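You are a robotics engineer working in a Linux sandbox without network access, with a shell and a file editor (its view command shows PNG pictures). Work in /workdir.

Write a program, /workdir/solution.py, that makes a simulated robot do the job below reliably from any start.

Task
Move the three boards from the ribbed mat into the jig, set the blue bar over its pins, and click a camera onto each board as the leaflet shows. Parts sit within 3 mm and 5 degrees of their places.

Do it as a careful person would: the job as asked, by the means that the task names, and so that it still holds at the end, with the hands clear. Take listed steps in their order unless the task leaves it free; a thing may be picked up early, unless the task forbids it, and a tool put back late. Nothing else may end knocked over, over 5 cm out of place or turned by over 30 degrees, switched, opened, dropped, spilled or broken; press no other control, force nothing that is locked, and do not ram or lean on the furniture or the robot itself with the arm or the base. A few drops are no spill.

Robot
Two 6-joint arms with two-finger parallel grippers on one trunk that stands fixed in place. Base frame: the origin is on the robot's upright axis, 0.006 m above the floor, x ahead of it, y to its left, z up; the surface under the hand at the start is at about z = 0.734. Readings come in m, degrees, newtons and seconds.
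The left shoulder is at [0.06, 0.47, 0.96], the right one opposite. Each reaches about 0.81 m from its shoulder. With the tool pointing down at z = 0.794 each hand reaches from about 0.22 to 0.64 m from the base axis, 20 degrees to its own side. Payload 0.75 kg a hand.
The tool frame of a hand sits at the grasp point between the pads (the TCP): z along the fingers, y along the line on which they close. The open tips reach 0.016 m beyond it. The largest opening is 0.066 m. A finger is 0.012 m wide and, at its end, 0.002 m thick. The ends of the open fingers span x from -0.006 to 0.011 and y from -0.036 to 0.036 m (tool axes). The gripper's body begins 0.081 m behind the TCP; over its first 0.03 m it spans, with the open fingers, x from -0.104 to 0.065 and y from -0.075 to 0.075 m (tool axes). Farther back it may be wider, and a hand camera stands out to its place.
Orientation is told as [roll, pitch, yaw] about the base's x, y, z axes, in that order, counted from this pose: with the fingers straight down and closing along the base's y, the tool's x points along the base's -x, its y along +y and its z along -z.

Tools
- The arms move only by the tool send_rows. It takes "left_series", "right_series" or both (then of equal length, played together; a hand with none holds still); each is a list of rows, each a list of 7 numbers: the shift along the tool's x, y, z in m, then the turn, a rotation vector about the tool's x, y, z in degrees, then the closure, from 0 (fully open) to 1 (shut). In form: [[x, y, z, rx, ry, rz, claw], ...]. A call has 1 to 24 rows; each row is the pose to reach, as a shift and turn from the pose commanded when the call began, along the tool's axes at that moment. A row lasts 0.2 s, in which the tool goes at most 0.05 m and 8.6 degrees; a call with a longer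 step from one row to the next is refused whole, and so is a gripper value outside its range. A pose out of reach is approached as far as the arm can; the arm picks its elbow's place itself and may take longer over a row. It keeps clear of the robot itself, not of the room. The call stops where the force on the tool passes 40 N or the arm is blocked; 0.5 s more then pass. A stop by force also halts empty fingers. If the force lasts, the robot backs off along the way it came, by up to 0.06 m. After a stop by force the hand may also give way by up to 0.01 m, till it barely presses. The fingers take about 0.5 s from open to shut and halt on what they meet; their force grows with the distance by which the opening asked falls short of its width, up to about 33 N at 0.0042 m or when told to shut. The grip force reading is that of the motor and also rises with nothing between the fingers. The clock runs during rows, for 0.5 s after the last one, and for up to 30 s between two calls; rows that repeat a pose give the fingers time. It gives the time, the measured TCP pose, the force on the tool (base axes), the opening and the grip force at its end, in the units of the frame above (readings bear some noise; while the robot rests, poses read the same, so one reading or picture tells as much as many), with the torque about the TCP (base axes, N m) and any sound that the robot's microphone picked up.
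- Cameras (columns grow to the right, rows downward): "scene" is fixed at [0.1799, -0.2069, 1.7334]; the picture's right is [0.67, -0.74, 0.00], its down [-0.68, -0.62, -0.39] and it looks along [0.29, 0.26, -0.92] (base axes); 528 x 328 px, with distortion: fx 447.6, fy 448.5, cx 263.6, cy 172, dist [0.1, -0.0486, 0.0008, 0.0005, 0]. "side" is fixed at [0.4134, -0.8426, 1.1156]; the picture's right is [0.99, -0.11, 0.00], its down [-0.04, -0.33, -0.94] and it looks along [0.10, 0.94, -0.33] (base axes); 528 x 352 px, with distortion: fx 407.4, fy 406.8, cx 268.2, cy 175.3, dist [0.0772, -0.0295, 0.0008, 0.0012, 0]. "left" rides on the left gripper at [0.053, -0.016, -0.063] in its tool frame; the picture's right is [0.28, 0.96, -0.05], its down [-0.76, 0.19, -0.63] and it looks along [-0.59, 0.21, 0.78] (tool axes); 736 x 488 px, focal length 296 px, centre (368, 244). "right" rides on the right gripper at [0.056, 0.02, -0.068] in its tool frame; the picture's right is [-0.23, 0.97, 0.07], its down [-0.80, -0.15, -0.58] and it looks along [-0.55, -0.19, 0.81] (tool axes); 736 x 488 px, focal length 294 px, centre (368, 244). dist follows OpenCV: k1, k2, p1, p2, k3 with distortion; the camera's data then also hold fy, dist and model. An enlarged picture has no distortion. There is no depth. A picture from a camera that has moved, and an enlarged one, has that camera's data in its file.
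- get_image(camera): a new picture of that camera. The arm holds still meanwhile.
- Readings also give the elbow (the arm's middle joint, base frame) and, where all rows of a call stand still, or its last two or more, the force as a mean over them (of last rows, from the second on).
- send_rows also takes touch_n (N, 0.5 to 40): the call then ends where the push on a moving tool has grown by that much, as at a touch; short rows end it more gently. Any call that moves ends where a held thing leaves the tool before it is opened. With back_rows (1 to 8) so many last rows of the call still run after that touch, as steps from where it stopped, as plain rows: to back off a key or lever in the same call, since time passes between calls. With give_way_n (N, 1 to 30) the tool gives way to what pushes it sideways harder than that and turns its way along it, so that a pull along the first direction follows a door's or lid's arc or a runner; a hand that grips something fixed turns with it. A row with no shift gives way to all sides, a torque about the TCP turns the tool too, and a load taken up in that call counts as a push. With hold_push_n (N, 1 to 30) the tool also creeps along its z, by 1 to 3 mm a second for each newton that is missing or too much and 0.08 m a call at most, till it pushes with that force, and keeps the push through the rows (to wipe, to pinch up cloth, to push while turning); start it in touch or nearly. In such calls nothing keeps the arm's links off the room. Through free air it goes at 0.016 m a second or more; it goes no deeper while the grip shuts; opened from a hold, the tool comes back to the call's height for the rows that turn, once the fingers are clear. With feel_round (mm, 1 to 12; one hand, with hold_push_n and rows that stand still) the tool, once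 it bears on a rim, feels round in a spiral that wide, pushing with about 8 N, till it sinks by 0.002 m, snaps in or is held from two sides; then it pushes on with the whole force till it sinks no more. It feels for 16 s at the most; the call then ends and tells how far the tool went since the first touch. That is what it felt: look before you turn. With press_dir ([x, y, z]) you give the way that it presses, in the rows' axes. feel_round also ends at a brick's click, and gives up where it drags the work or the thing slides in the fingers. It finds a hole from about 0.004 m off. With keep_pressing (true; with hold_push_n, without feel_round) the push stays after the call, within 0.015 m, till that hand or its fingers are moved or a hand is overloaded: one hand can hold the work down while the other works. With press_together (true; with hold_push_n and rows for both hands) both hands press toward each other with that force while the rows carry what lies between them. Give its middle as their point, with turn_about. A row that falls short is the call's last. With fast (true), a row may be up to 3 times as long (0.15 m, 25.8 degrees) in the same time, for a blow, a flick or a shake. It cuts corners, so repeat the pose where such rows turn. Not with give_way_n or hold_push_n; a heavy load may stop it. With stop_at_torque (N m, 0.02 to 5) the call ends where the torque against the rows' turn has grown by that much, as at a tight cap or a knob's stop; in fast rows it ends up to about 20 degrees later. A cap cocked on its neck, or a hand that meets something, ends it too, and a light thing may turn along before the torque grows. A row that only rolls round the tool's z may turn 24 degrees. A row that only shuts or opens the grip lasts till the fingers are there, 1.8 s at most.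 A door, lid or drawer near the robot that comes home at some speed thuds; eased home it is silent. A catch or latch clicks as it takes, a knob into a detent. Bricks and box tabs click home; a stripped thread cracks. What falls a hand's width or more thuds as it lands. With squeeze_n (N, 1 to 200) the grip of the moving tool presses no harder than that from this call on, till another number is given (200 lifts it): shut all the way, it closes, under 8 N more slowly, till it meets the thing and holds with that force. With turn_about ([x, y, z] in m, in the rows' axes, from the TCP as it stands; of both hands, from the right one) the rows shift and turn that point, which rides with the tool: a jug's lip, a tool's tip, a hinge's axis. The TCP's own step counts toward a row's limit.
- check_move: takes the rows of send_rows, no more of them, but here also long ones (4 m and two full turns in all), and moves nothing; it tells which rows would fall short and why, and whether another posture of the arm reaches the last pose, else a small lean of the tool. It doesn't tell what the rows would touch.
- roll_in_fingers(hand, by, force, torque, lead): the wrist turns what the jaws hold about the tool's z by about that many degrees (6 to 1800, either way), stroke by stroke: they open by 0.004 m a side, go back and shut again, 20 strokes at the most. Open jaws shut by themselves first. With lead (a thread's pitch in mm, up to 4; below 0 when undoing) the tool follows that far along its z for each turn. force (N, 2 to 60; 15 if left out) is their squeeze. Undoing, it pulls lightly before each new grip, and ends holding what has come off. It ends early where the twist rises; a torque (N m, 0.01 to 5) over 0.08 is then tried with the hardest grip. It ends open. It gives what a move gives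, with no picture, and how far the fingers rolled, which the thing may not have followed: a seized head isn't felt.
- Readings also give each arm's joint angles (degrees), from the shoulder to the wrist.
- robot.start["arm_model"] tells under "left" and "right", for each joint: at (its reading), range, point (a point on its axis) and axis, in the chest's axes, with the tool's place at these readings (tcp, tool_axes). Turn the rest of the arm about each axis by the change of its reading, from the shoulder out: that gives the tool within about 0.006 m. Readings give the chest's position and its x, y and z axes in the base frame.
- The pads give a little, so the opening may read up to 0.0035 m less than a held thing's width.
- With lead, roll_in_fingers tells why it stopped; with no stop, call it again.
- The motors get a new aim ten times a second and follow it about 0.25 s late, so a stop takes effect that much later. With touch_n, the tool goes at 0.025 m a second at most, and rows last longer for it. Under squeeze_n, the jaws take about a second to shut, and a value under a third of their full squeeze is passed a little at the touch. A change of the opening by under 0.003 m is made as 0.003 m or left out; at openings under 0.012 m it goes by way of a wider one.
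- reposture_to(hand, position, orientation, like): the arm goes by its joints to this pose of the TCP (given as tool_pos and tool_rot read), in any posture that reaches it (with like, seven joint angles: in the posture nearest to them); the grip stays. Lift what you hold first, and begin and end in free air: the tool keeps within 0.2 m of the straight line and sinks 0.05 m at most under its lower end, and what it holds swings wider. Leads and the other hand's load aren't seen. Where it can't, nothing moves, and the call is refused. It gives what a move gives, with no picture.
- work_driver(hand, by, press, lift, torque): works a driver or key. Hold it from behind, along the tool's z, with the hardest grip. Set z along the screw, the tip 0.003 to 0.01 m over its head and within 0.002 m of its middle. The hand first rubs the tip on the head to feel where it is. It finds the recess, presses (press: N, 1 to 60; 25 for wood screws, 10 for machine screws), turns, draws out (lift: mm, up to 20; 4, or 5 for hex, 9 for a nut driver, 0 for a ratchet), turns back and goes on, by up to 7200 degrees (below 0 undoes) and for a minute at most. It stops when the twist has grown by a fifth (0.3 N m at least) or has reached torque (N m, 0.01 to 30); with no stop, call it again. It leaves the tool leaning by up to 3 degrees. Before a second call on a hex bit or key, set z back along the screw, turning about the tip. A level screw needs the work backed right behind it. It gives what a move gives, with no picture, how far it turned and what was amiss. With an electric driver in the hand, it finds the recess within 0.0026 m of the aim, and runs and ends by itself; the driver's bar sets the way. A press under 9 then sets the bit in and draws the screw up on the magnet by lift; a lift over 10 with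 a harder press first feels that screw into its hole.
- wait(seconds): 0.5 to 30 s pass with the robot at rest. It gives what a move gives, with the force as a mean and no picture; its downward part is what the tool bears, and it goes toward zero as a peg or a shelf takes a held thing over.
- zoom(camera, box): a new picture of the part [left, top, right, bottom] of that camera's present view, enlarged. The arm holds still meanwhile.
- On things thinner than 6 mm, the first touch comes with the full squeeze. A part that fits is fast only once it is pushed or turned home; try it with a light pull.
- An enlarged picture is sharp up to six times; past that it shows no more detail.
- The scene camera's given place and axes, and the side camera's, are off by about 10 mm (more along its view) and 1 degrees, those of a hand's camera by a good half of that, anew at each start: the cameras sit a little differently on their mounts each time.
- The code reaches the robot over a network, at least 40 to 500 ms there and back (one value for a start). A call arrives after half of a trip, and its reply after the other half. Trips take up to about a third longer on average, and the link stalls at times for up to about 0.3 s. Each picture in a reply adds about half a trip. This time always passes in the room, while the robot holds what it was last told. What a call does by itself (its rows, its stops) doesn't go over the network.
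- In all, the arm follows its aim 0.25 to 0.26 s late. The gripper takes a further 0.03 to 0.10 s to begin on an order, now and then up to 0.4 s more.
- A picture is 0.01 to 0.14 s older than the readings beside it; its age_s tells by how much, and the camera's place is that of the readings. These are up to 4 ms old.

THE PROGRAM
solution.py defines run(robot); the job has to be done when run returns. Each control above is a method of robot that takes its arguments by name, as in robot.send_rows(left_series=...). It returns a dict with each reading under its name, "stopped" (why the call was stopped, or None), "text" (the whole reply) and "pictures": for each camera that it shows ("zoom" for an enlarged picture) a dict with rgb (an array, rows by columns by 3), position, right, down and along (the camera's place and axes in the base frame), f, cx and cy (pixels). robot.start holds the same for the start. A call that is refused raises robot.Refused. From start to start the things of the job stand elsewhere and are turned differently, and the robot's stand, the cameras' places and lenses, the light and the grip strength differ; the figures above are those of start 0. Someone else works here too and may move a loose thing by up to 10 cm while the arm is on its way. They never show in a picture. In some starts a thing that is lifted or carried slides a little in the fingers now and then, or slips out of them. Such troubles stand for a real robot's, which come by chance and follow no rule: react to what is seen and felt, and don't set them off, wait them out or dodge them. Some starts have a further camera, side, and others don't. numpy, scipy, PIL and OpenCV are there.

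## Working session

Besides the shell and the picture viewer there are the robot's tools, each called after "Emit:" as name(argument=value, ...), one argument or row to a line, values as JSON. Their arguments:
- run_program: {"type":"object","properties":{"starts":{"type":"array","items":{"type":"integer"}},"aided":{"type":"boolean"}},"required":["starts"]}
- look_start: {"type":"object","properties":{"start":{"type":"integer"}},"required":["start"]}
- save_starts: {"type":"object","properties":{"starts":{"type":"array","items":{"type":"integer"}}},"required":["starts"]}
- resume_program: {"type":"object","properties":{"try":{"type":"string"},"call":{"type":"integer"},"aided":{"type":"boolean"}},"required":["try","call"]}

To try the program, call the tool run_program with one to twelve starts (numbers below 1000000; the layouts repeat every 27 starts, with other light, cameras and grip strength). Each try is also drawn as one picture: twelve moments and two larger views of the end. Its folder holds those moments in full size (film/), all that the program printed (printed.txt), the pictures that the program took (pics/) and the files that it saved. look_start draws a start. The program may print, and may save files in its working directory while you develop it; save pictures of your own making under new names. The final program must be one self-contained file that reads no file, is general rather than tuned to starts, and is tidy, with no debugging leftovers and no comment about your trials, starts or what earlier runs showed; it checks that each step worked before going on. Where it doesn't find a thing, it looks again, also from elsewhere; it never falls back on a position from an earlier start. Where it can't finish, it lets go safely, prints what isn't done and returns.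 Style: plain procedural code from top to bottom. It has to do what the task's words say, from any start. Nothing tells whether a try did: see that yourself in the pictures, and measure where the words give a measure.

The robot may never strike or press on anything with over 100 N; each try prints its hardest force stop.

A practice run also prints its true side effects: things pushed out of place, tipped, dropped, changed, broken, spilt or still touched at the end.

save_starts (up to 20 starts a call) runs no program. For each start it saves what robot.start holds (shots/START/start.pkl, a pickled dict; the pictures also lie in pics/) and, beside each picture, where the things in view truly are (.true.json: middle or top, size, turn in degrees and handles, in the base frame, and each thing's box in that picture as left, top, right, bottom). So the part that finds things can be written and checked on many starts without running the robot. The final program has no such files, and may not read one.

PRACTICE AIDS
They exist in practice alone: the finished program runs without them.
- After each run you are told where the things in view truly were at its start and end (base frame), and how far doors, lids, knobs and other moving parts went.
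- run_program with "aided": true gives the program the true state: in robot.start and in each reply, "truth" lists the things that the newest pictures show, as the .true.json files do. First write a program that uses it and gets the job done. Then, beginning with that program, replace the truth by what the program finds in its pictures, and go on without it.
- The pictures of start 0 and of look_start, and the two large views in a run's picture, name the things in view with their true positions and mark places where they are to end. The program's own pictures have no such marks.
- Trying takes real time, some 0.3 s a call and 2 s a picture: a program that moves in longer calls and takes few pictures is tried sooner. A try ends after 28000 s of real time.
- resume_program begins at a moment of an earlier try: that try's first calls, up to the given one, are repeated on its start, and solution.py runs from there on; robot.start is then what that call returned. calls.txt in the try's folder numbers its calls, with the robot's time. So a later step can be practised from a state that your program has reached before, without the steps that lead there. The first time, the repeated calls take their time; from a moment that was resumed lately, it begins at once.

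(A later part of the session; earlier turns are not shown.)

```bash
    """The best arm and grip for moving the thing, and its seat; or a free spot, if it has to be taken anew there."""
    kind, place = thing["kind"], thing["place"]
    if "grip" in thing:
        grips, takes = np.array([thing["grip"], *kind["grips"]]), {(thing["side"], 0): 0}
    else:
        grips = kind["grips"]
        takes = {(side, i): cost for side in SHOULDERS
                 for i, cost in enumerate(awkwardness(grips) + eased(cell, side, thing, place, grips)[0])}
    if "righted" in kind or kind is CAMERA_ON_BACK:
        side, i = min(takes, key=takes.get)
        return {"cost": takes[side, i], "side": side, "grip": grips[i]}
    puts, ways = [], []
    for side, seat in product(SHOULDERS, seats):
        goal = cell["jig"]["place"] @ seat
        wound = winding(side, goal @ grips)
        carrying = abs(wound - winding(side, place @ grips)) + 6 * thing.get("misses", 0)
        for i, cost in enumerate(awkwardness(grips) + eased(cell, side, thing, goal, grips, kind["way_in"])[0]):
            puts.append((cost, side, i, wound[i]))
            ways.append({"cost": takes.get((side, i), np.inf) + carrying[i] + cost,
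                         "side": side, "grip": grips[i], "seat": seat})
    relay_cost = 4 + 4 * thing.get("relays", 0) + 4 * ("grip" in thing)
    if min(way["cost"] for way in ways) > min(takes.values()) + min(puts)[0] + relay_cost:
        spots, cramped = free_spots(cell, thing)
        onward = np.min([strain(cell, side, thing, spots, grips[i]) + abs(wound - winding(side, spots @ grips[i]))
                         + cost for cost, side, i, wound in sorted(puts)[:5]], axis=0)
        for side, i in sorted(takes, key=takes.get)[:8]:
            costs = (takes[side, i] + abs(winding(side, spots @ grips[i]) - winding(side, place @ grips[i]))
                     + strain(cell, side, thing, spots, grips[i], kind["way_down"]) + cramped + onward + relay_cost)
            ways.append({"cost": costs.min(), "side": side, "grip": grips[i], "spot": spots[costs.argmin()]})
    return min(ways, key=lambda way: way["cost"])


# ---------------------------------------------------------------- moving about


def travel(cell, arm, goal, height=TRAVEL_HEIGHT, load=()):
    """Takes the hand to the goal at travel height, turning it round in the open if need be."""
    side = arm["side"]
    if arm["hand"][2, 3] < cell["bench"] + height - 15:
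        withdraw(cell, arm, height)
    start, routes, merits = arm["hand"], [], []
    for spin in (0, 1, -1):
        routes.append(direct := between(start, goal, 30, spin))
        for skip in (0, len(direct) // 4):
            turning = np.array(direct[skip:len(direct) - skip])
            turning[:, :2, 3] = 390, 0.6 * SHOULDERS[side][1]
            routes.append([*between(start, turning[0], 30), *turning[1:], *between(turning[-1], goal, 30)])
    for route in routes:
        hands = np.array([start, *route])
        jump = abs(np.diff(joints_for(side, hands), axis=0)).max()
        room = clearance(hands[1:], np.vstack([hand_points(arm["width"]), *load]), cell["fixed"]).min()
        merits.append(min(10, spare_reach(side, hands[1:]).min(), room, 40 - jump) - len(route) / 20)
    drive(arm, joints_for(side, np.array(routes[np.argmax(merits)])), 45)


def withdraw(cell, arm, height):
    hand = arm["hand"]
    glide(arm, raised(hand, 30), aloft(cell, hand, max(height, hand[2, 3] + 31 - cell["bench"])))


def park(cell, arm):
    place = pose((300, 1.1 * SHOULDERS[arm["side"]][1], 950)) @ DOWN
    if distance(arm["hand"], place) > 30:
        travel(cell, arm, place)


def use(cell, side):
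    """The arm of that side, with the other one out of its way."""
    park(cell, cell["arms"][OTHER[side]])
    return cell["arms"][side]


def lower(arm, depth, step):
    """Lowers the hand till it bears on something; tells whether it does."""
    start = arm["hand"]
    while start[2, 3] - arm["hand"][2, 3] < depth:
        height = arm["hand"][2, 3]
        nudge(arm, raised(start, height - start[2, 3] - step), free=False)
        if height - arm["hand"][2, 3] < step / 2:
            return True
    return False


def plumb(arm, place, grip):
    """The hand's goal for that grip on a level place; the way is turned back by as much as the wrist is read askew."""
    askew = np.clip(np.degrees(np.cross(place[:3, 2], (0, 0, 1))), -6, 6)
    way = (place @ grip - arm["hand"])[:3, 3]
    return pose(apply(pose(turn=askew), way) - way) @ place @ grip


def close_in(arm, goal, play, height_play):
    """Nudges the hand till it stands at the goal; it isn't lifted for a trifle, as the shoulder jerks when reversed."""
    sunk = 0
    for tries in range(10):
        nudge(arm, raised(goal, sunk))
        *aside, above = (arm["hand"] - goal)[:3, 3]
        if norm(aside) < play * 1.1 ** tries and abs(above) < height_play + tries / 4:
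            return
        if above > 8:
            break
        sunk = above if -height_play < above < 0 else 0
    raise Mishap("the hand did not get to its goal")


def touch(arm, goal):
    """Sets the hand down on what lies under it at the goal."""
    for _ in range(5):
        close_in(arm, raised(goal, 5), 0.7, 2)
        nudge(arm, raised(goal, -1.5), free=False)
        if distance(arm["hand"], goal) < 1.4:
            return
    raise Mishap("the fingers did not land where they should")


def sink(arm, goal):
    """Lowers the hand toward the goal as far as it gets, in steps so short that it hardly veers where it is held up."""
    gap = np.inf
    while gap > 11 and (arm["hand"] - goal)[2, 3] < gap - 4:
        gap = (arm["hand"] - goal)[2, 3]
        nudge(arm, raised(goal, gap - 8 if gap > 11 else 0), free=False)


# ---------------------------------------------------------------- looking


def hide_thing(view, thing):
    for box in thing["kind"]["boxes"]:
        hide(view, apply(thing["place"], corners_of(box)))


def sight(arm, kind, guesses, reach, twist, cover=None):
    """Looks closely for a thing near the guesses; gives its pose and how well it was made out."""
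    edges = kind["stages"][-1][0]
    margins = np.max(reach) * corners_of((-1, 1, -1, 1, 0, 0))
    view = arm["view"] = look(arm, apply(guesses[0], np.vstack([edges[:, :3] + margin for margin in margins])))
    if cover:
        hide_thing(view, cover)
    return home_in(view, kind, guesses, reach, twist)


def locate(arm, thing, reach, twist=4, cover=None, guesses=()):
    """Brings the thing's place up to date; the wider the reach, the more its height and tilt are in doubt too."""
    doubts = [pose((0, 0, height), (roll, pitch, 0)) for least, height, roll, pitch in DOUBTS if np.max(reach) >= least]
    place, share = sight(arm, thing["kind"], guesses or thing["place"] @ doubts, reach, twist, cover)
    if share < thing["kind"]["proof"] - 0.2:
        raise Mishap(f"the {thing['kind']['name']} was not seen where it was expected")
    thing["place"] = place


def in_sight(arm, thing):
    """Tells whether the fingers leave enough of the thing in view to measure it."""
    return count_shown(blank_view(arm), thing["place"], thing["kind"]["stages"][-1][0]) >= 45


def crosswise_edges(arm, thing):
    """Which of the thing's crosswise edges show in the last picture; only they tell where it lies lengthwise."""
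    edges = thing["kind"]["stages"][-1][0]
    return match_edges(arm["view"], edges[abs(edges[:, 4]) > 0.7], thing["place"], 0.5)[3]


def on_sample_card(view, board):
    return fit([(view, SAMPLE_CARD_EDGES)], board, (8, 6, 4, 3, 2))[1] > 0.65


def discover(cell, arm, view, kind, guesses, count):
    """Adds the things of the kind that lie at the guesses, each checked close up, till that many are known."""
    shape, grain = kind["stages"][0]
    reach = (45, 10) if kind["name"] == "bar" else 5 * grain
    reaches, leeway = grain * np.array([6, 4, 3, 2, 1.4, 1]), (40, 40, 20, 2 * kind["sway"], 4, 15)
    for guess in guesses:
        known = things_of(cell, kind)
        place, share = best_of(fit([(view, shape)], guess @ pose(turn=(0, 0, yaw)), reaches, leeway) for yaw in (0, 90))
        taken = any(distance(thing["place"], place) < max(kind["apart"], 45 * ("seat" in thing)) for thing in known)
        if len(known) >= count or share < 0.6 or taken or abs(place - guess)[2, 3] > 45:
            continue
        sightings = []
        for posture in postures(kind):
            seen, share = sight(arm, posture, [place, place @ pose(turn=(0, 0, 180))], reach, 5)
            new = all(distance(thing["place"], seen) > 15 for thing in known)
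            if kind["name"] == "board" and on_sample_card(view, seen):
                cell["fixed"].append((seen, SAMPLE_BOARD))
            elif share > posture["proof"] and new and abs(seen - guess)[2, 3] < 45:
                sightings.append(({"kind": posture, "place": seen}, (share - 0.6) * len(posture["stages"][-1][0])))
        if sightings:
            cell["things"].append(best_of(sightings)[0])


def overlook(cell, side, point, height):
    """Brings the hand to where its camera looks down on the point between the fingers."""
    arm = use(cell, side)
    x, y = point - SHOULDERS[side][:2]
    facing = pose((*SHOULDERS[side][:2], cell["bench"] + height), (0, 0, np.degrees(np.arctan2(y, x))))
    out = np.clip(np.hypot(x, y) - 0.25 * height, 260, 560 - 0.2 * height)
    open_to(arm, WIDEST)
    travel(cell, arm, facing @ pose((out, arm["mount"][1, 3] * height / 120, 0)) @ DOWN)
    return arm


def survey(cell, wanted, points, reach, side=None):
    """Looks round one point after another till the wanted number of each kind is known; tells whether it is."""
    for point in np.array(points):
        if all(len(things_of(cell, kind)) >= count for kind, count in wanted):
            break
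        arm = overlook(cell, side or ("left" if point[1] > 0 else "right"), point, min(reach + 80, 280))
        centre, coarseness = pose((*point, cell["bench"])), 1.5 if reach > 150 else 1
        view = look(arm, apply(centre, corners_of((-reach - 15, reach + 15) * 2 + (0, 15))))
        for kind, count in wanted:
            for top, posture in product(kind["tops"] if "jig" in cell else kind["tops"][:1], postures(kind)):
                if len(things_of(cell, kind)) < count:
                    shape, grain = posture["stages"][0]
                    guesses = scan(view, shape, raised(centre, top), reach, 180, grain * coarseness, 2 * count)
                    discover(cell, arm, view, posture, guesses, count)
            if kind["name"] == "board" and "jig" in cell:
                discover(cell, arm, view, kind, tumbled_boards(view, cell["bench"]), count)
    return all(len(things_of(cell, kind)) >= count for kind, count in wanted)


def search(cell, kind, count, place, side=None):
    """Looks for that many further things of the kind at the place and all round it; gives those found."""
    known = len(things_of(cell, kind))
    steps = np.array(sorted(product((0, -1, 1), repeat=2), key=norm))
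    survey(cell, [(kind, known + count)], place[:2, 3] + 1.3 * kind["field"] * steps, kind["field"], side)
    return things_of(cell, kind)[known:]


def at_hand(cell, kind):
    """The things of the kind that are still to be had; if none is known, the bench is searched from two heights."""
    if all("seat" in thing for thing in usable(things_of(cell, kind))):
        wanted = [(kind, len(things_of(cell, kind)) + 1)]
        for reach in 2 * kind["field"], 1.3 * kind["field"]:
            survey(cell, wanted, BENCH_POINTS, reach)
    return [thing for thing in usable(things_of(cell, kind)) if "seat" not in thing]


# ---------------------------------------------------------------- taking, carrying and letting go


def approach(cell, arm, thing, grip):
    """Brings the open hand to just above its grip on the thing, looking at the thing anew at each stop."""
    open_to(arm, WIDEST)
    travel(cell, arm, aloft(cell, thing["place"] @ backed_off(grip, 70)))
    locate(arm, thing, 32, 10)
    glide(arm, plumb(arm, thing["place"], backed_off(grip, 40)))
    locate(arm, thing, 8)
    open_to(arm, max(thing["kind"]["opening"], 24))
    glide(arm, plumb(arm, thing["place"], raised(grip, 16)))
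    locate(arm, thing, 4)
    close_in(arm, plumb(arm, thing["place"], raised(grip, 10)), 1.5, 3)
    locate(arm, thing, 2, 2)
    found = crosswise_edges(arm, thing)
    if found.sum() < 0.4 * len(found) - 1:
        raise Mishap(f"the end of the {thing['kind']['name']} was not seen where it was expected")


def grasp(cell, arm, thing, grip):
    kind, tilt = thing["kind"], eased(cell, arm["side"], thing, thing["place"], grip[None])[1][0]
    approach(cell, arm, thing, tilt @ grip)
    before = thing["place"]
    set_opening(arm, kind["opening"])
    for height, *play in kind["grip_stops"]:
        close_in(arm, plumb(arm, thing["place"], raised(tilt @ grip, height)), *play)
        if in_sight(arm, thing):
            locate(arm, thing, 3)
    if (inv(before) @ thing["place"])[2, 2] < 0.998:
        raise Mishap(f"a finger has tipped the {kind['name']}")
    set_opening(arm, 0, squeeze_n=kind["squeeze"])
    thing.update(grip=inv(thing["place"]) @ arm["hand"], side=arm["side"])
    check_hold(arm, thing)


def off_centre(thing, seat):
    """A camera that lies beside its seat leaves no room for the outer finger, so the grip is shifted to sweep it in."""
    x, y, _ = (inv(thing["place"]) @ seat)[:3, 3]
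    beside = thing["kind"]["name"] == "camera" and abs(x) < 12 and 2.5 < abs(y) < 9
    return pose((0, 1.3 * np.sign(y) * beside, 0))


def holds(arm, thing):
    return abs(arm["width"] - thing["kind"]["width"] + 1) < 3.5


def squared(grip):
    """The grip once the fingers have centred the thing and turned it square to themselves."""
    held = inv(grip)
    turn = np.degrees(np.cross(held[:3, 1], (0, np.sign(held[1, 1]), 0)))
    return inv(pose(held[:3, 3] * (1, 0, 1), turn) @ pose(turn=turn_of(held)))


def check_hold(arm, thing):
    """Measures how the thing has slid or turned between the fingers, as far as they don't hide it."""
    if not holds(arm, thing):
        raise Mishap(f"the {thing['kind']['name']} is not in the fingers")
    along, swings = thing["grip"][0, 3], sorted(range(-28, 29, 7), key=abs)
    for _ in range(2):
        guesses = [arm["hand"] @ pose(turn=(0, swing, 0)) @ inv(squared(thing["grip"])) for swing in swings]
        thing["place"] = guesses[0]
        if in_sight(arm, thing):
            locate(arm, thing, (5, 1.2), 2, guesses=guesses)
            if crosswise_edges(arm, thing).sum() < 6:
                thing["place"] = thing["place"] @ pose(((inv(thing["place"]) @ arm["hand"])[0, 3] - along, 0, 0))
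        thing["grip"] = inv(thing["place"]) @ arm["hand"]
        if norm(turn_of(inv(guesses[0]) @ thing["place"])) < 5:
            break


def carry(cell, arm, thing, goal):
    kind, grip = thing["kind"], thing["grip"]
    load = apply(inv(grip), outline_points(kind))
    travel(cell, arm, aloft(cell, goal @ grip, kind["travel"]), kind["travel"], load)


def turn_over(cell, arm, bar):
    """Gives a fallen bar a quarter turn in the air, where the other hand takes it from above."""
    taker, (kind, turn) = cell["arms"][OTHER[arm["side"]]], bar["kind"]["righted"]
    giving = inv(turn) @ bar["grip"]
    grip = next(grip for grip in kind["grips"] if grip[0, 3] * giving[0, 3] < 0)
    yaw = 90 + 90 * np.sign(giving[1, 2] * SHOULDERS[arm["side"]][1])
    carry(cell, arm, bar, pose((400, 0, cell["bench"] + 170), (0, 0, yaw)) @ inv(turn))
    check_hold(arm, bar)
    held = dict(bar)
    bar.update(kind=kind, place=bar["place"] @ turn)
    try:
        grasp(cell, taker, bar, grip)
    except Mishap:
        bar.update(held)
        set_opening(taker, WIDEST)
        glide(taker, raised(taker["hand"], 70))
        raise
    set_opening(arm, kind["release"])
    glide(arm, arm["hand"] @ pose((0, 0, -70)))


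def snapped(arm):
    """Tells whether a plug was heard to snap in, and not to pop out again."""
    return arm["heard"].rfind("snap") > arm["heard"].rfind("pop")


def let_go(arm, thing):
    """Opens and lifts the fingers; beside a snapped camera they slide back first, or they might lift its board."""
    bear_down(arm, 0)
    grip = thing.pop("grip")
    thing.update(place=arm["hand"] @ inv(grip), misses=0)
    (loosen if thing["kind"] is CAMERA_ON_BOARD else set_opening)(arm, thing["kind"]["release"])
    if snapped(arm):
        glide(arm, thing["place"] @ pose((-8, 0, 0)) @ grip)
    glide(arm, raised(arm["hand"], 30))


def set_down(cell, arm, thing, spot):
    way = thing["kind"]["way_down"]
    carry(cell, arm, thing, spot @ way[0])
    glide(arm, *(spot @ step @ thing["grip"] for step in way))
    if not lower(arm, 40, 5):
        raise Mishap("the bench was not felt")
    let_go(arm, thing)
    thing["relays"] = thing.get("relays", 0) + 1


def put_aside(cell, arm, thing):
    """Lays the held thing out of the way: a camera on its rest if there is room in reach, else on the bench."""
    kind, (spots, costs) = thing["kind"], free_spots(cell, thing)
    for rest in things_of(cell, REST):
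        free = all(distance(camera["place"], rest["place"]) > 20 for camera in things_of(cell, CAMERA))
        if kind["name"] == "camera" and free:
            middle = [rest["place"] @ pose(turn=(0, 0, yaw)) @ pose((4, 0, 0)) for yaw in range(0, 360, 10)]
            spots, costs = np.vstack([middle, spots]), np.r_[np.zeros(len(middle)), costs + 5]
    costs += strain(cell, arm["side"], thing, spots, thing["grip"], kind["way_down"])
    set_down(cell, arm, thing, spots[costs.argmin()])
    thing["aside"] = True
    print(f"A {kind['name']} was put aside.")


# ---------------------------------------------------------------- seating


def seat_offset(arm, thing, jig, seat, reach):
    """How the thing lies to its seat, both seen from where the hand stands."""
    if "grip" in thing:
        check_hold(arm, thing)
    else:
        locate(arm, thing, reach)
    locate(arm, jig, reach, 2 + reach / 5, thing)
    return inv(jig["place"] @ seat) @ thing["place"]


def on_seat(cell, arm, thing, seat, askew=5):
    """Tells whether the thing is seen to lie on its seat by itself, turned by less than askew."""
    thing["place"] = cell["jig"]["place"] @ seat
    set_opening(arm, WIDEST)
    try:
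        offset = seat_offset(arm, thing, cell["jig"], seat, 16)
    except Mishap:
        return False
    aside = offset[:2, 3] / np.maximum(thing["kind"]["slack"][:2], 2.5)
    return norm(aside) < 1 and offset[2, 3] < min(thing["kind"]["proud"] + 0.8, 3) and norm(turn_of(offset)) < askew


def check_seat(cell, arm, thing, seat, askew=5):
    if not on_seat(cell, arm, thing, seat, askew):
        raise Mishap(f"the {thing['kind']['name']} is not seen on its seat")


def tilted_seat(cell, thing, seat):
    """The seat, tilted where that brings it within the arm's reach."""
    place = cell["jig"]["place"] @ seat
    return seat @ eased(cell, thing["side"], thing, place, thing["grip"][None], thing["kind"]["way_in"])[1][0]


def lookout(cell, arm, thing, place):
    """Where to carry the thing, near the place, so that it and the fingers leave much of the jig in view."""
    jig, view = cell["jig"], blank_view(arm)
    hide_thing(view, thing)
    shifts, shown = np.array(list(product((0, -40, -80), range(-80, 81, 40), [0]))), []
    hands = aloft(cell, np.array([pose(shift) @ place @ thing["grip"] for shift in shifts]), thing["kind"]["travel"])
    for camera in hands @ arm["mount"]:
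        edges = shape_from(apply(inv(jig["place"]), camera[:3, 3]), jig["kind"]["stages"][0][0], jig["kind"])
        shown.append(count_shown({**view, "pose": camera}, jig["place"], edges))
    merits = np.minimum(shown, 300) - norm(shifts, axis=1) / 2 + 10 * np.minimum(spare_reach(arm["side"], hands), 5)
    return pose(shifts[np.argsort(-merits)[2 * thing.get("misses", 0) % 7]]) @ place


def bring_over(cell, arm, thing, seat):
    """Takes the held thing to just above its seat, directly if it all but lies there; gives the seat as reachable."""
    kind, jig = thing["kind"], cell["jig"]
    if distance(jig["place"] @ seat, thing["place"]) < 35:
        offset, under_bar = seat_offset(arm, thing, jig, seat, 32), "covers" in kind
        if under_bar or norm(offset[:3, 3]) < 9 and norm(turn_of(offset)) < 25:
            goal, height = tilted_seat(cell, thing, seat), kind["descent"][0] + 3
            glide(arm, raised(arm["hand"], max(height - offset[2, 3], 0)),
                  plumb(arm, jig["place"], raised(goal, height) @ thing["grip"]))
            seat_offset(arm, thing, jig, seat, 8)
            return goal
    entry = jig["place"] @ tilted_seat(cell, thing, seat) @ kind["way_in"][0]
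    carry(cell, arm, thing, lookout(cell, arm, thing, entry))
    seat_offset(arm, thing, jig, seat, 32 + 10 * thing.get("misses", 0))
    goal = tilted_seat(cell, thing, seat)
    carry(cell, arm, thing, jig["place"] @ goal @ kind["way_in"][0])
    for steps, reach in (kind["way_in"][:1], 14), (kind["way_in"][1:], 8):
        glide(arm, *(plumb(arm, jig["place"], goal @ step @ thing["grip"]) for step in steps))
        seat_offset(arm, thing, jig, seat, reach)
    return goal


def hover(arm, thing, jig, seat, goal):
    """Brings the held thing to just above the goal, guided by the hand's camera."""
    kind = thing["kind"]
    for height in kind["descent"]:
        play = kind["play"] + (height - kind["descent"][-1]) / 5
        close_in(arm, plumb(arm, jig["place"], raised(goal, height) @ thing["grip"]), play, 2)
        seat_offset(arm, thing, jig, seat, 2)


def press_home(arm, thing, jig, seat, aim, vigour):
    """Presses the held thing down at the aim; tells whether it is seen to touch its seat."""
    kind, hand = thing["kind"], plumb(arm, jig["place"], raised(aim, -0.5) @ thing["grip"])
    for force, radius in kind["seating"]:
        sink(arm, hand)
        bear_down(arm, vigour * force)
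        if radius:
            rattle(arm, vigour * radius)
        offset = seat_offset(arm, thing, jig, seat, 3)
        ends = apply(offset, corners_of(kind["boxes"][0]) * (.8, .8, 0))[:, 2].reshape(2, -1).min(1) / kind["proud"]
        *aside, turned = np.divide([*offset[:2, 3], yaw_of(offset)], kind["slack"])
        if snapped(arm) or min(ends) < 1 and max(ends) < 3 and max(norm(aside), abs(turned)) < vigour:
            return True
    return False


def ease_off(arm, thing):
    bear_down(arm, 0)
    glide(arm, raised(arm["hand"], thing["kind"]["descent"][0]))


def land(arm, thing, jig, seat, goal):
    """Sets the held thing on its seat; where it misses or sticks, with more vigour and, for the bar, shifted along."""
    for vigour, probe in (1, 0), (1.2, 1), (1.4, -1), (1.6, 2):
        aim = goal @ pose((probe * thing["kind"]["probing"] * thing["grip"][0, 0], 0, 0))
        hover(arm, thing, jig, seat, aim)
        if press_home(arm, thing, jig, seat, aim, vigour):
            return
        ease_off(arm, thing)
    raise Mishap(f"the {thing['kind']['name']} does not go home")


def set_in(cell, arm, thing, seat):
    land(arm, thing, cell["jig"], seat, bring_over(cell, arm, thing, seat))
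    let_go(arm, thing)
    check_seat(cell, arm, thing, seat)


def click(arm, forces):
    """Presses harder and harder till a camera's plug is heard to snap in."""
    for force in forces:
        if not snapped(arm):
            bear_down(arm, force)


def tamp(cell, arm, camera):
    """Presses a camera that lies on its socket home with the shut fingers, from where the arm can press best."""
    grip = ON_FLEX[np.argmin(strain(cell, arm["side"], camera, camera["place"], ON_FLEX))]
    approach(cell, arm, camera, raised(grip, 4))
    set_opening(arm, 0)
    touch(arm, plumb(arm, camera["place"], grip))
    click(arm, (5, 10, 15, 20, 26, 32))
    bear_down(arm, 0)
    glide(arm, raised(arm["hand"], 30))
    if not snapped(arm):
        raise Mishap("the camera did not snap in")


def click_on(cell, arm, camera, seat):
    """Presses the held camera into its socket; where the grip can't do that, lays it there and presses from above."""
    jig, goal = cell["jig"], bring_over(cell, arm, camera, seat)
    camera["kind"], roll = CAMERA_ON_BOARD, turn_of(goal)[0]
    if abs(roll) < 5:
        land(arm, camera, jig, seat, goal)
        click(arm, (8, 13, 18))
        if not snapped(arm):
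            ease_off(arm, camera)
            seat_offset(arm, camera, jig, seat, 4)
    if not snapped(arm):
        hover(arm, camera, jig, seat, goal)
        hand = plumb(arm, jig["place"], pose((0, -roll / 24, 1)) @ goal @ camera["grip"])
        close_in(arm, raised(hand, 3.5), 0.6, 0.6)
        nudge(arm, hand, free=False)
    let_go(arm, camera)
    if not snapped(arm):
        check_seat(cell, arm, camera, seat, 3)
        tamp(cell, arm, camera)


# ---------------------------------------------------------------- one thing, from where it lies to its seat


def deliver(cell, arm, thing, way):
    """Takes the held thing along the planned way."""
    if "seat" in way:
        (click_on if thing["kind"]["name"] == "camera" else set_in)(cell, arm, thing, way["seat"])
    elif "spot" in way:
        set_down(cell, arm, thing, way["spot"])
    elif "righted" in thing["kind"]:
        turn_over(cell, arm, thing)
    else:
        put_aside(cell, arm, thing)


def recover(cell, arm, thing):
    """Gets the hand clear after a mishap and looks for the thing if it is lost; lists what there is to go on with."""
    kind = thing["kind"]
    if "grip" in thing and (snapped(arm) or arm["stops"] > 1 or not holds(arm, thing)):
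        let_go(arm, thing)
    withdraw(cell, arm, kind["travel"])
    take_aim(arm)
    if "grip" in thing:
        thing.update(place=arm["hand"] @ inv(thing["grip"]), misses=thing.get("misses", 0) + 1)
    if "grip" in thing or snapped(arm):
        return [thing]
    cell["things"] = [other for other in cell["things"] if other is not thing]
    return search(cell, CAMERA_ON_BOARD if kind["name"] == "camera" else kind, 1, thing["place"], arm["side"])


def bring(cell, kind, seats, chosen=()):
    """Brings the chosen thing, or the handiest of the kind, to one of the seats; gives that thing."""
    arm, thing, upset, fumbles = None, None, False, 0
    for _ in range(TRIES):
        try:
            if upset:
                chosen, upset = recover(cell, arm, thing), False
                if snapped(arm):
                    thing["seat"] = seats[0]
                    return thing
            if kind is CAMERA and chosen and fumbles > 4:
                print("A camera that can't be picked up is left lying.")
                chosen[0]["aside"], fumbles = True, 0
            things = usable(chosen) or at_hand(cell, kind)
            if not things:
                break
            way, thing = min(((plan(cell, one, seats), one) for one in things), key=lambda pair: pair[0]["cost"])
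            arm, upset, fumbles = use(cell, way["side"]), True, fumbles + 1
            arm["heard"] = ""
            if way["cost"] > 1e5:
                raise Mishap(f"the {kind['name']} is out of reach")
            if "grip" not in thing:
                grasp(cell, arm, thing, off_centre(thing, cell["jig"]["place"] @ seats[0]) @ way["grip"])
            fumbles = 0
            deliver(cell, arm, thing, way)
            if "seat" in way:
                thing["seat"] = way["seat"]
                return thing
            chosen, upset = [thing], False
        except Mishap as mishap:
            print("Trying again, as", mishap)
    raise Mishap(f"no {kind['name']} could be put in its place")


# ---------------------------------------------------------------- the job


def settled(jig, thing):
    """The thing, with the very place where it was seen to lie as its seat."""
    seen = inv(jig["place"]) @ thing["place"]
    thing["seat"] = pose((*seen[:2, 3], thing["seat"][2, 3]), (0, 0, yaw_of(seen)))
    return thing


def loaded_jig(boards, bars, detailed):
    """The jig with its seated things, which hide some of its edges and add theirs; fine ones of the detailed boards."""
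    edges = [JIG_EDGES] + [moved(BOARD_ROUGH, board["seat"]) for board in boards]
    return {**JIG, "covers": [(thing["seat"], box) for thing in boards + bars for box in thing["kind"]["boxes"]],
            "stages": [(np.vstack(edges + [moved(BAR_EDGES[::3], bar["seat"]) for bar in bars]), 2),
                       (np.vstack(edges + [moved(BOARD_FINE, board["seat"]) for board in detailed]), .6)]}


def set_up(cell):
    """Calibrates the hand cameras and finds the things on the bench, and from them its height."""
    for arm in cell["arms"].values():
        take_aim(arm)
        park(cell, arm)
    for side, arm in cell["arms"].items():
        elsewhere = (overlook(cell, side, point, 200) for point in np.array(BENCH_POINTS[:5]))
        if not calibrate(arm) and not any(map(calibrate, elsewhere)):
            raise Mishap(f"the {side} fingers were not made out")
    needed = [(BOARD, 3), (JIG, 1), (BAR, 1)]
    survey(cell, needed + [(REST, 1)], BENCH_POINTS, 300)
    if not survey(cell, needed, BENCH_POINTS, 150):
        raise Mishap("not all things were found")
    cell["jig"] = things_of(cell, JIG)[0]
    cell["bench"] = np.mean([thing["place"][2, 3] - thing["kind"]["tops"][0] for thing in cell["things"]])
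    cell["floor"] = (np.eye(4), (-2000, 2000, -2000, 2000, 0, cell["bench"]))
    cell["fixed"] += [cell["floor"], (cell["jig"]["place"], BEHIND_JIG)]
    for board, ahead in product(things_of(cell, BOARD), (0, 60)):
        cell["fixed"].append((pose((ahead, 0, 0)) @ board["place"], MAT_UNDER_BOARD))


def work(cell, undone):
    """The leaflet's steps in their order; each is struck off the list once it is seen to be done."""
    jig, boards = cell["jig"], []
    for number, seat in enumerate(IN_SLOT, 1):
        boards.append(settled(jig, bring(cell, BOARD, [seat])))
        jig["kind"] = loaded_jig(boards, [], boards)
        undone.remove(f"board {number}")
    bar = settled(jig, bring(cell, BAR, ON_PINS))
    undone.remove("the bar")
    for rest in things_of(cell, REST):
        search(cell, CAMERA, 4, rest["place"])
    for number, board in enumerate(boards, 1):
        jig["kind"] = loaded_jig(boards, [bar], [board])
        board["kind"] = {**BOARD, "covers": [(inv(board["seat"]) @ bar["seat"], BAR["boxes"][0])]}
        camera = bring(cell, CAMERA, [board["seat"] @ ON_BOARD])
        arm = cell["arms"][camera["side"]]
        if not on_seat(cell, arm, board, board["seat"]):
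            undone += [f"board {number}", "the bar"]
            arm = cell["arms"][bring(cell, BOARD, [board["seat"]], [board])["side"]]
            undone.remove(f"board {number}")
        if on_seat(cell, arm, camera, camera["seat"]):
            undone.remove(f"camera {number}")
        if "the bar" in undone:
            jig["kind"] = loaded_jig(boards, [], boards)
            if not on_seat(cell, overlook(cell, arm["side"], bar["place"][:2, 3], 200), bar, bar["seat"]):
                bar = settled(jig, bring(cell, BAR, ON_PINS, [bar]))
            undone.remove("the bar")


def clear_hands(cell):
    """Puts down what is still held and takes both hands out of the way; tells whether they got there."""
    for _ in range(3):
        try:
            for thing in cell["things"]:
                if "grip" in thing and holds(cell["arms"][thing["side"]], thing):
                    put_aside(cell, cell["arms"][thing["side"]], thing)
            for arm in cell["arms"].values():
                park(cell, arm)
            return True
        except Mishap as mishap:
            print("Trying again, as", mishap)
    return False


def run(robot):
    arms = {side: make_arm(robot, side) for side in SHOULDERS}
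    cell = {"arms": arms, "things": [], "bench": ROUGH_BENCH, "fixed": [PLATFORM]}
    undone = ["board 1", "board 2", "board 3", "the bar", "camera 1", "camera 2", "camera 3"]
    try:
        set_up(cell)
        work(cell, undone)
    except Mishap as mishap:
        print("Giving up, as", mishap)
    if not clear_hands(cell):
        undone.append("clearing the hands")
    print("Not done: " + ", ".join(undone) if undone else "Done.")
E
python - <<'E'
from ed import *
sub('job.py','TRAVEL_HEIGHT = 100\n','ROUGH_BENCH = 740  # its height for the first look round; it is then measured\nTRAVEL_HEIGHT = 100\n')
sub('job.py','''    half = (*product((28, -28), (15, 30, 45, 60, 75), [80]), (-106, 25, 111), (-85, 25, 118), (56, 28, 72), (66, 28, 88))''','''    half = *product((28, -28), range(15, 76, 15), [80]), (-106, 25, 111), (-85, 25, 118), (56, 28, 72), (66, 28, 88)''')
sub('job.py','''                    thing["seat"] = seats[0]
''','''                    thing.update(seat=seats[0], side=arm["side"])
''')
sub('dev.py',"offset_between(t['seat'], a[0][0])[0]","distance(t['seat'], a[0][0])")
E
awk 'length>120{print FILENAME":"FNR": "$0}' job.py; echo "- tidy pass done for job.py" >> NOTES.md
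cat > lint.py <<'E'
import ast,builtins,symtable,sys
src=open('solution.py').read(); top=symtable.symtable(src,'s','exec'); names={s.get_name() for s in top.get_symbols() if s.is_assigned() or s.is_imported() or s.is_namespace()}
used={s.get_name() for s in top.get_symbols() if s.is_referenced()}
def walk(t):
    for s in t.get_symbols():
        n=s.get_name()
        if s.is_global():
            used.add(n)
            if n not in names and not hasattr(builtins,n): print('undefined',n,'in',t.get_name())
        elif n in names and t is not top and n not in ('x','y','z','i','side','slot','ends','corners','turn'): print('shadows',n,'in',t.get_name())
    for c in t.get_children(): walk(c)
for c in top.get_children(): walk(c)
print('unused',names-used)
for f in ast.parse(src).body:
    if isinstance(f,ast.FunctionDef):
        loads={n.id for n in ast.walk(f) if isinstance(n,ast.Name) and isinstance(n.ctx,ast.Load)}
        stores={n.id for n in ast.walk(f) if isinstance(n,ast.Name) and isinstance(n.ctx,ast.Store)}|{a.arg for a in f.args.args}
        if stores-loads-{'_'}: print('unused local',f.name,stores-loads-{'_'})
E
python build.py; python lint.py
```

```text
1520 lines
shadows path in glide
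shadows outline in hide
unused {'run'}
```

```bash
cd /workdir && cat mot.py
```

```text
from vis import *

# ---------------------------------------------------------------- the arms
# Hand poses are those of the middle of the finger tips, with the axes of the tool. An arm's record holds where its
# "hand" is read, the "aim" it was last given, a learnt "trim" for its joints and its camera's "mount" on the hand.

TIP = pose((2.05, 0, 16))
DOWN = pose(turn=(0, 180, 0))
SHOULDERS = {"left": np.array([60, 470, 960]), "right": np.array([60, -470, 960])}
OTHER = {"left": "right", "right": "left"}
UPPER_ARM, FOREARM, WRIST = 305.8, 300.0, pose((0, 0, 199.7)) @ TIP
WIDEST = 66
SHOULDER_STOP = 81.2
FINGER_ROOT = np.array([(-26, 5, -53), (-26, 30, -53), (8, 5, -62), (8, 30, -62),
                        (10, 5, -85), (10, 48, -85), (-26, 5, -100), (-26, 48, -100)])
STIFFNESS = np.array([43, 240, 230, 65, 85, 10])  # of the joints, in N m per radian


class Mishap(Exception):
    """A step did not work out."""


def wrist_of(side, hands):
    return (hands @ inv(WRIST))[..., :3, 3] - SHOULDERS[side]


def joints_for(side, hands):
    x, y, z = wrist_of(side, hands).T
    cosine = (x * x + y * y + z * z - UPPER_ARM ** 2 - FOREARM ** 2) / (2 * UPPER_ARM * FOREARM)
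    swing, bend = np.arctan2(y, x), np.arccos(np.clip(cosine, -1, 1))
    lift = np.arctan2(np.hypot(x, y), z) - np.arctan2(FOREARM * np.sin(bend), UPPER_ARM + FOREARM * np.cos(bend))
    wrist = Rotation.from_euler("ZY", np.c_[swing, lift + bend]).inv() * Rotation.from_matrix(hands[:, :3, :3])
    return np.degrees(np.c_[swing, lift, bend, wrist.as_euler("ZYZ")])


def hand_at(side, q):
    return (pose(SHOULDERS[side], (0, 0, q[0])) @ pose(turn=(0, q[1], 0)) @ pose((0, 0, UPPER_ARM), (0, q[2], 0))
            @ pose((0, 0, FOREARM), (0, 0, q[3])) @ pose(turn=(0, q[4], 0)) @ pose(turn=(0, 0, q[5])) @ WRIST)


def spare_reach(side, hands):
    """How far each hand pose is from the arm's limits, in about mm."""
    q = joints_for(side, hands)
    return np.min([598 - norm(wrist_of(side, hands), axis=1), 2 * (81 - q[:, 1]),
                   2 * (q[:, 4] - 12), 2 * (124 - q[:, 4]), 2 * (172 - abs(q[:, 5]))], axis=0)


def note(arm, reply):
    side = arm["side"]
    turn = Rotation.from_euler("xyz", reply[side + "_tool_rot"], degrees=True).as_rotvec(degrees=True)
    arm["hand"] = pose(1000 * np.array(reply[side + "_tool_pos"]), turn) @ DOWN @ TIP
    arm["width"] = 1000 * reply[side + "_width"]
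    arm["reply"] = reply


def give(q):
    """How far the joints sag under the arm's weight, and how far friction holds them back."""
    out = UPPER_ARM * np.sin(np.radians(q[1])) + FOREARM * np.sin(np.radians(q[1] + q[2]))
    return np.array([0, out / 380, .5, 0, .1, 0]), np.array([.27, out / 640, .45, .03, .05, .15])


def joints_now(arm):
    return joints_for(arm["side"], arm["hand"][None])[0]


def call(arm, control, **arguments):
    try:
        return getattr(arm["robot"], control)(**arguments)
    except arm["robot"].Refused as refusal:
        raise Mishap(f"the robot refused a call: {refusal}") from None


def take_aim(arm):
    """Gives the arm an absolute aim where it stands, from which later rows are counted."""
    side, last = arm["side"], arm["reply"]
    reply = call(arm, "reposture_to", hand=side, position=list(last[side + "_tool_pos"]),
                 orientation=list(last[side + "_tool_rot"]), like=list(last[side + "_joint angles"]))
    arm["aim"], arm["trim"] = arm["hand"], np.zeros(6)
    note(arm, reply)


def send(arm, aims, **options):
    for first in range(0, len(aims), 24):
        steps = [TIP @ inv(arm["aim"]) @ aim @ inv(TIP) for aim in aims[first:first + 24]]
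        rows = [[*(step[:3, 3] / 1000).tolist(), *turn_of(step).tolist(), arm["claw"]] for step in steps]
        note(arm, call(arm, "send_rows", **{arm["side"] + "_series": rows}, **options))
        arm["aim"] = aims[first:first + 24][-1]
        arm["heard"] += arm["reply"]["text"]
        arm["stops"] = arm["stops"] + 1 if arm["reply"]["stopped"] else 0
        if arm["stops"]:
            arm["aim"] = arm["hand"]
            raise Mishap(f"the {arm['side']} arm was stopped: {arm['reply']['stopped']}")


def drive(arm, angles, step, free=True):
    """Leads the joints through the angles, aimed ahead by their sag and friction; in free air it learns the rest."""
    side, start = arm["side"], joints_now(arm)
    ways = np.clip(np.diff([start, *angles], axis=0) * len(angles) / 0.03, -1, 1)
    aims = [arm["aim"]]
    for q, way in zip(angles, ways):
        sag, friction = give(q)
        aim = q + arm["trim"] - sag + friction * way
        aim[1] = min(aim[1], SHOULDER_STOP)
        aims += between(aims[-1], hand_at(side, aim), step)
    send(arm, aims[1:] + aims[-1:] * 3)
    if free and aim[1] < SHOULDER_STOP:
        reached = joints_now(arm)
        lead = angles[-1] + friction * ways[-1] - reached
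        turned = (reached - start) * ways[-1] > 0.12
        due = np.where(turned, friction * ways[-1], np.clip(lead, -friction, friction))
        arm["trim"] += 0.3 * np.clip(lead - due, -1, 1)


def glide(arm, *goals):
    path = [hand for start, end in zip((arm["hand"], *goals), goals) for hand in between(start, end, 6)]
    drive(arm, joints_for(arm["side"], np.array(path)), 12)


def nudge(arm, goal, free=True):
    """A short exact move: the sticky swing and elbow joints rest, so the hand may tilt a little."""
    side, q, moving = arm["side"], joints_now(arm), [1, 3, 4, 5]
    start = q.copy()
    for _ in range(3):
        hands = [hand_at(side, angles) for angles in (q, *(q + 0.1 * np.eye(6)[moving]))]
        misses = np.array([[*(goal - hand)[:3, 3], turn_of(goal @ inv(hand))[2]] for hand in hands])
        q[moving] += 0.1 * np.linalg.solve((misses[0] - misses[1:]).T, misses[0])
    if q[1] > start[1] - 0.1:
        q[1] = max(q[1], start[1] + 0.03)
    drive(arm, [q], 1, free)


def bear_down(arm, force):
    """Aims the soft joints so far past where they stand that the finger tips press straight down with the force."""
    q = joints_now(arm)
    heights = np.array([hand_at(arm["side"], angles)[2, 3] for angles in (q, *(q + np.eye(6)))])
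    levers = (heights[0] - heights[1:]) / np.radians(1) / 1000
    drive(arm, [q + np.degrees(force * levers / STIFFNESS)], 4, free=False)


def rattle(arm, radius):
    """Circles and twists the hand a little as it bears down, so that what it holds slides off a chamfer."""
    position, upright = arm["aim"][:3, 3], pose(turn=turn_of(arm["aim"]))
    circles = [pose(position + radius * np.array([np.cos(angle), np.sin(angle), 0]),
                    (0, 0, radius / 3 * np.sin(1.5 * angle))) @ upright for angle in np.arange(16) * np.pi / 4]
    send(arm, circles + [arm["aim"]] * 2)


def between(start, end, step, spin=0):
    """Poses on the straight way to end; the turn about the vertical is made spin whole turns longer."""
    change = Rotation.from_matrix(end[:3, :3] @ start[:3, :3].T).as_quat(canonical=True)
    yaw = 2 * np.degrees(np.arctan2(change[2], change[3])) + 360 * spin
    tilt = turn_of(pose(turn=(0, 0, -yaw)) @ end @ inv(start))
    shift = end[:3, 3] - start[:3, 3]
    count = int(max(norm(shift) / step, np.hypot(yaw, norm(tilt)) / 6)) + 1
    upright = pose(turn=turn_of(start))
    return [pose(start[:3, 3] + k * shift, (0, 0, k * yaw)) @ pose(turn=k * tilt) @ upright
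            for k in np.arange(1, count + 1) / count]


def open_to(arm, width):
    """Sets the opening that the fingers take during the next move."""
    arm["claw"] = float(np.clip(1 - width / WIDEST, 0, 1))


def set_opening(arm, width, **options):
    open_to(arm, width)
    send(arm, [arm["aim"]] * 3, **options)


def loosen(arm, width):
    """Opens the fingers a little and leaves them so; repeated rows would take them by way of a wider opening."""
    for _ in range(3):
        if arm["width"] < width - 2:
            open_to(arm, width)
            send(arm, [arm["aim"]])
    open_to(arm, arm["width"])


# ---------------------------------------------------------------- the hand cameras


def hide(view, points):
    """Leaves out the part of the view that a body with these corners covers."""
    outline = cv2.convexHull(np.int32(pixels(view, apply(inv(view["pose"]), points))))
    cv2.fillConvexPoly(view["open"], outline, 0)


def finger_corners(width, side, depths):
    return np.array([(x, side * (width / 2 + y), -d) for d in depths
                     for x in (5.3 + .2 * d, -5.3 - .353 * d) for y in (.096 * d - .3, 1.9 + .45 * d)])


def hide_fingers(view, arm):
    for side in (1, -1):
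        hide(view, apply(arm["hand"], finger_corners(arm["width"], side, (-.3, 70))))
        hide(view, apply(arm["hand"], (FINGER_ROOT + (0, arm["width"] / 2, 0)) * (1, side, 1)))


def blank_view(arm):
    """The part of its view that the fingers leave to the hand's camera, without a picture."""
    view = {**arm["lens"], "pose": arm["hand"] @ arm["mount"], "open": arm["lens"]["open"].copy()}
    hide_fingers(view, arm)
    return view


def look(arm, points=None, fingers=False):
    """A picture of the hand's camera, enlarged to the points if there are any."""
    camera, lens = arm["hand"] @ arm["mount"], arm["lens"]
    if points is None:
        picture = call(arm, "get_image", camera=arm["side"])["pictures"][arm["side"]]
    else:
        size = np.array(lens["open"].shape[::-1])
        at = np.clip(pixels(lens, apply(inv(camera), points)), 0, size)
        extent = size * np.clip((np.ptp(at, axis=0) / size).max(), 1 / 6, 1)
        corner = np.clip((at.min(0) + at.max(0) - extent) / 2, 0, size - extent)
        box = np.r_[corner, corner + extent].tolist()
        picture = call(arm, "zoom", camera=arm["side"], box=box)["pictures"]["zoom"]
    view = {**make_view(picture), "pose": camera}
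    if not fingers:
        hide_fingers(view, arm)
    return view


def calibrate(arm):
    """Finds the camera's true place on the hand from the outline of the fingers; tells whether they were made out."""
    given = arm["hand"] @ inv(TIP)
    shape, leeway = fingers_shape(arm["width"]), (6, 6, 8, .3, .3, .3)
    wide = look(arm, fingers=True)
    tool, _ = best_of(fit([(wide, shape)], given, (12, 10, 8, 6, 4, 3, 2, 1), leeway, given @ pose(shift))
                      for shift in product((-15, -5, 5, 15), repeat=3))
    close = look(arm, apply(tool, shape[shape[:, 2] > 0, :3]), fingers=True)
    tool, share = fit([(wide, shape), (close, shape)], given, (1, .6, .4, .3), leeway, tool)
    if share > 0.6:
        arm["mount"] = inv(tool @ TIP) @ wide["pose"]
    return share > 0.6


def make_arm(robot, side):
    arm = {"robot": robot, "side": side, "claw": 0.0, "heard": "", "stops": 0,
           "lens": make_view(robot.start["pictures"][side])}
    note(arm, robot.start)
    arm["mount"] = inv(arm["hand"]) @ arm["lens"]["pose"]
    return arm
```

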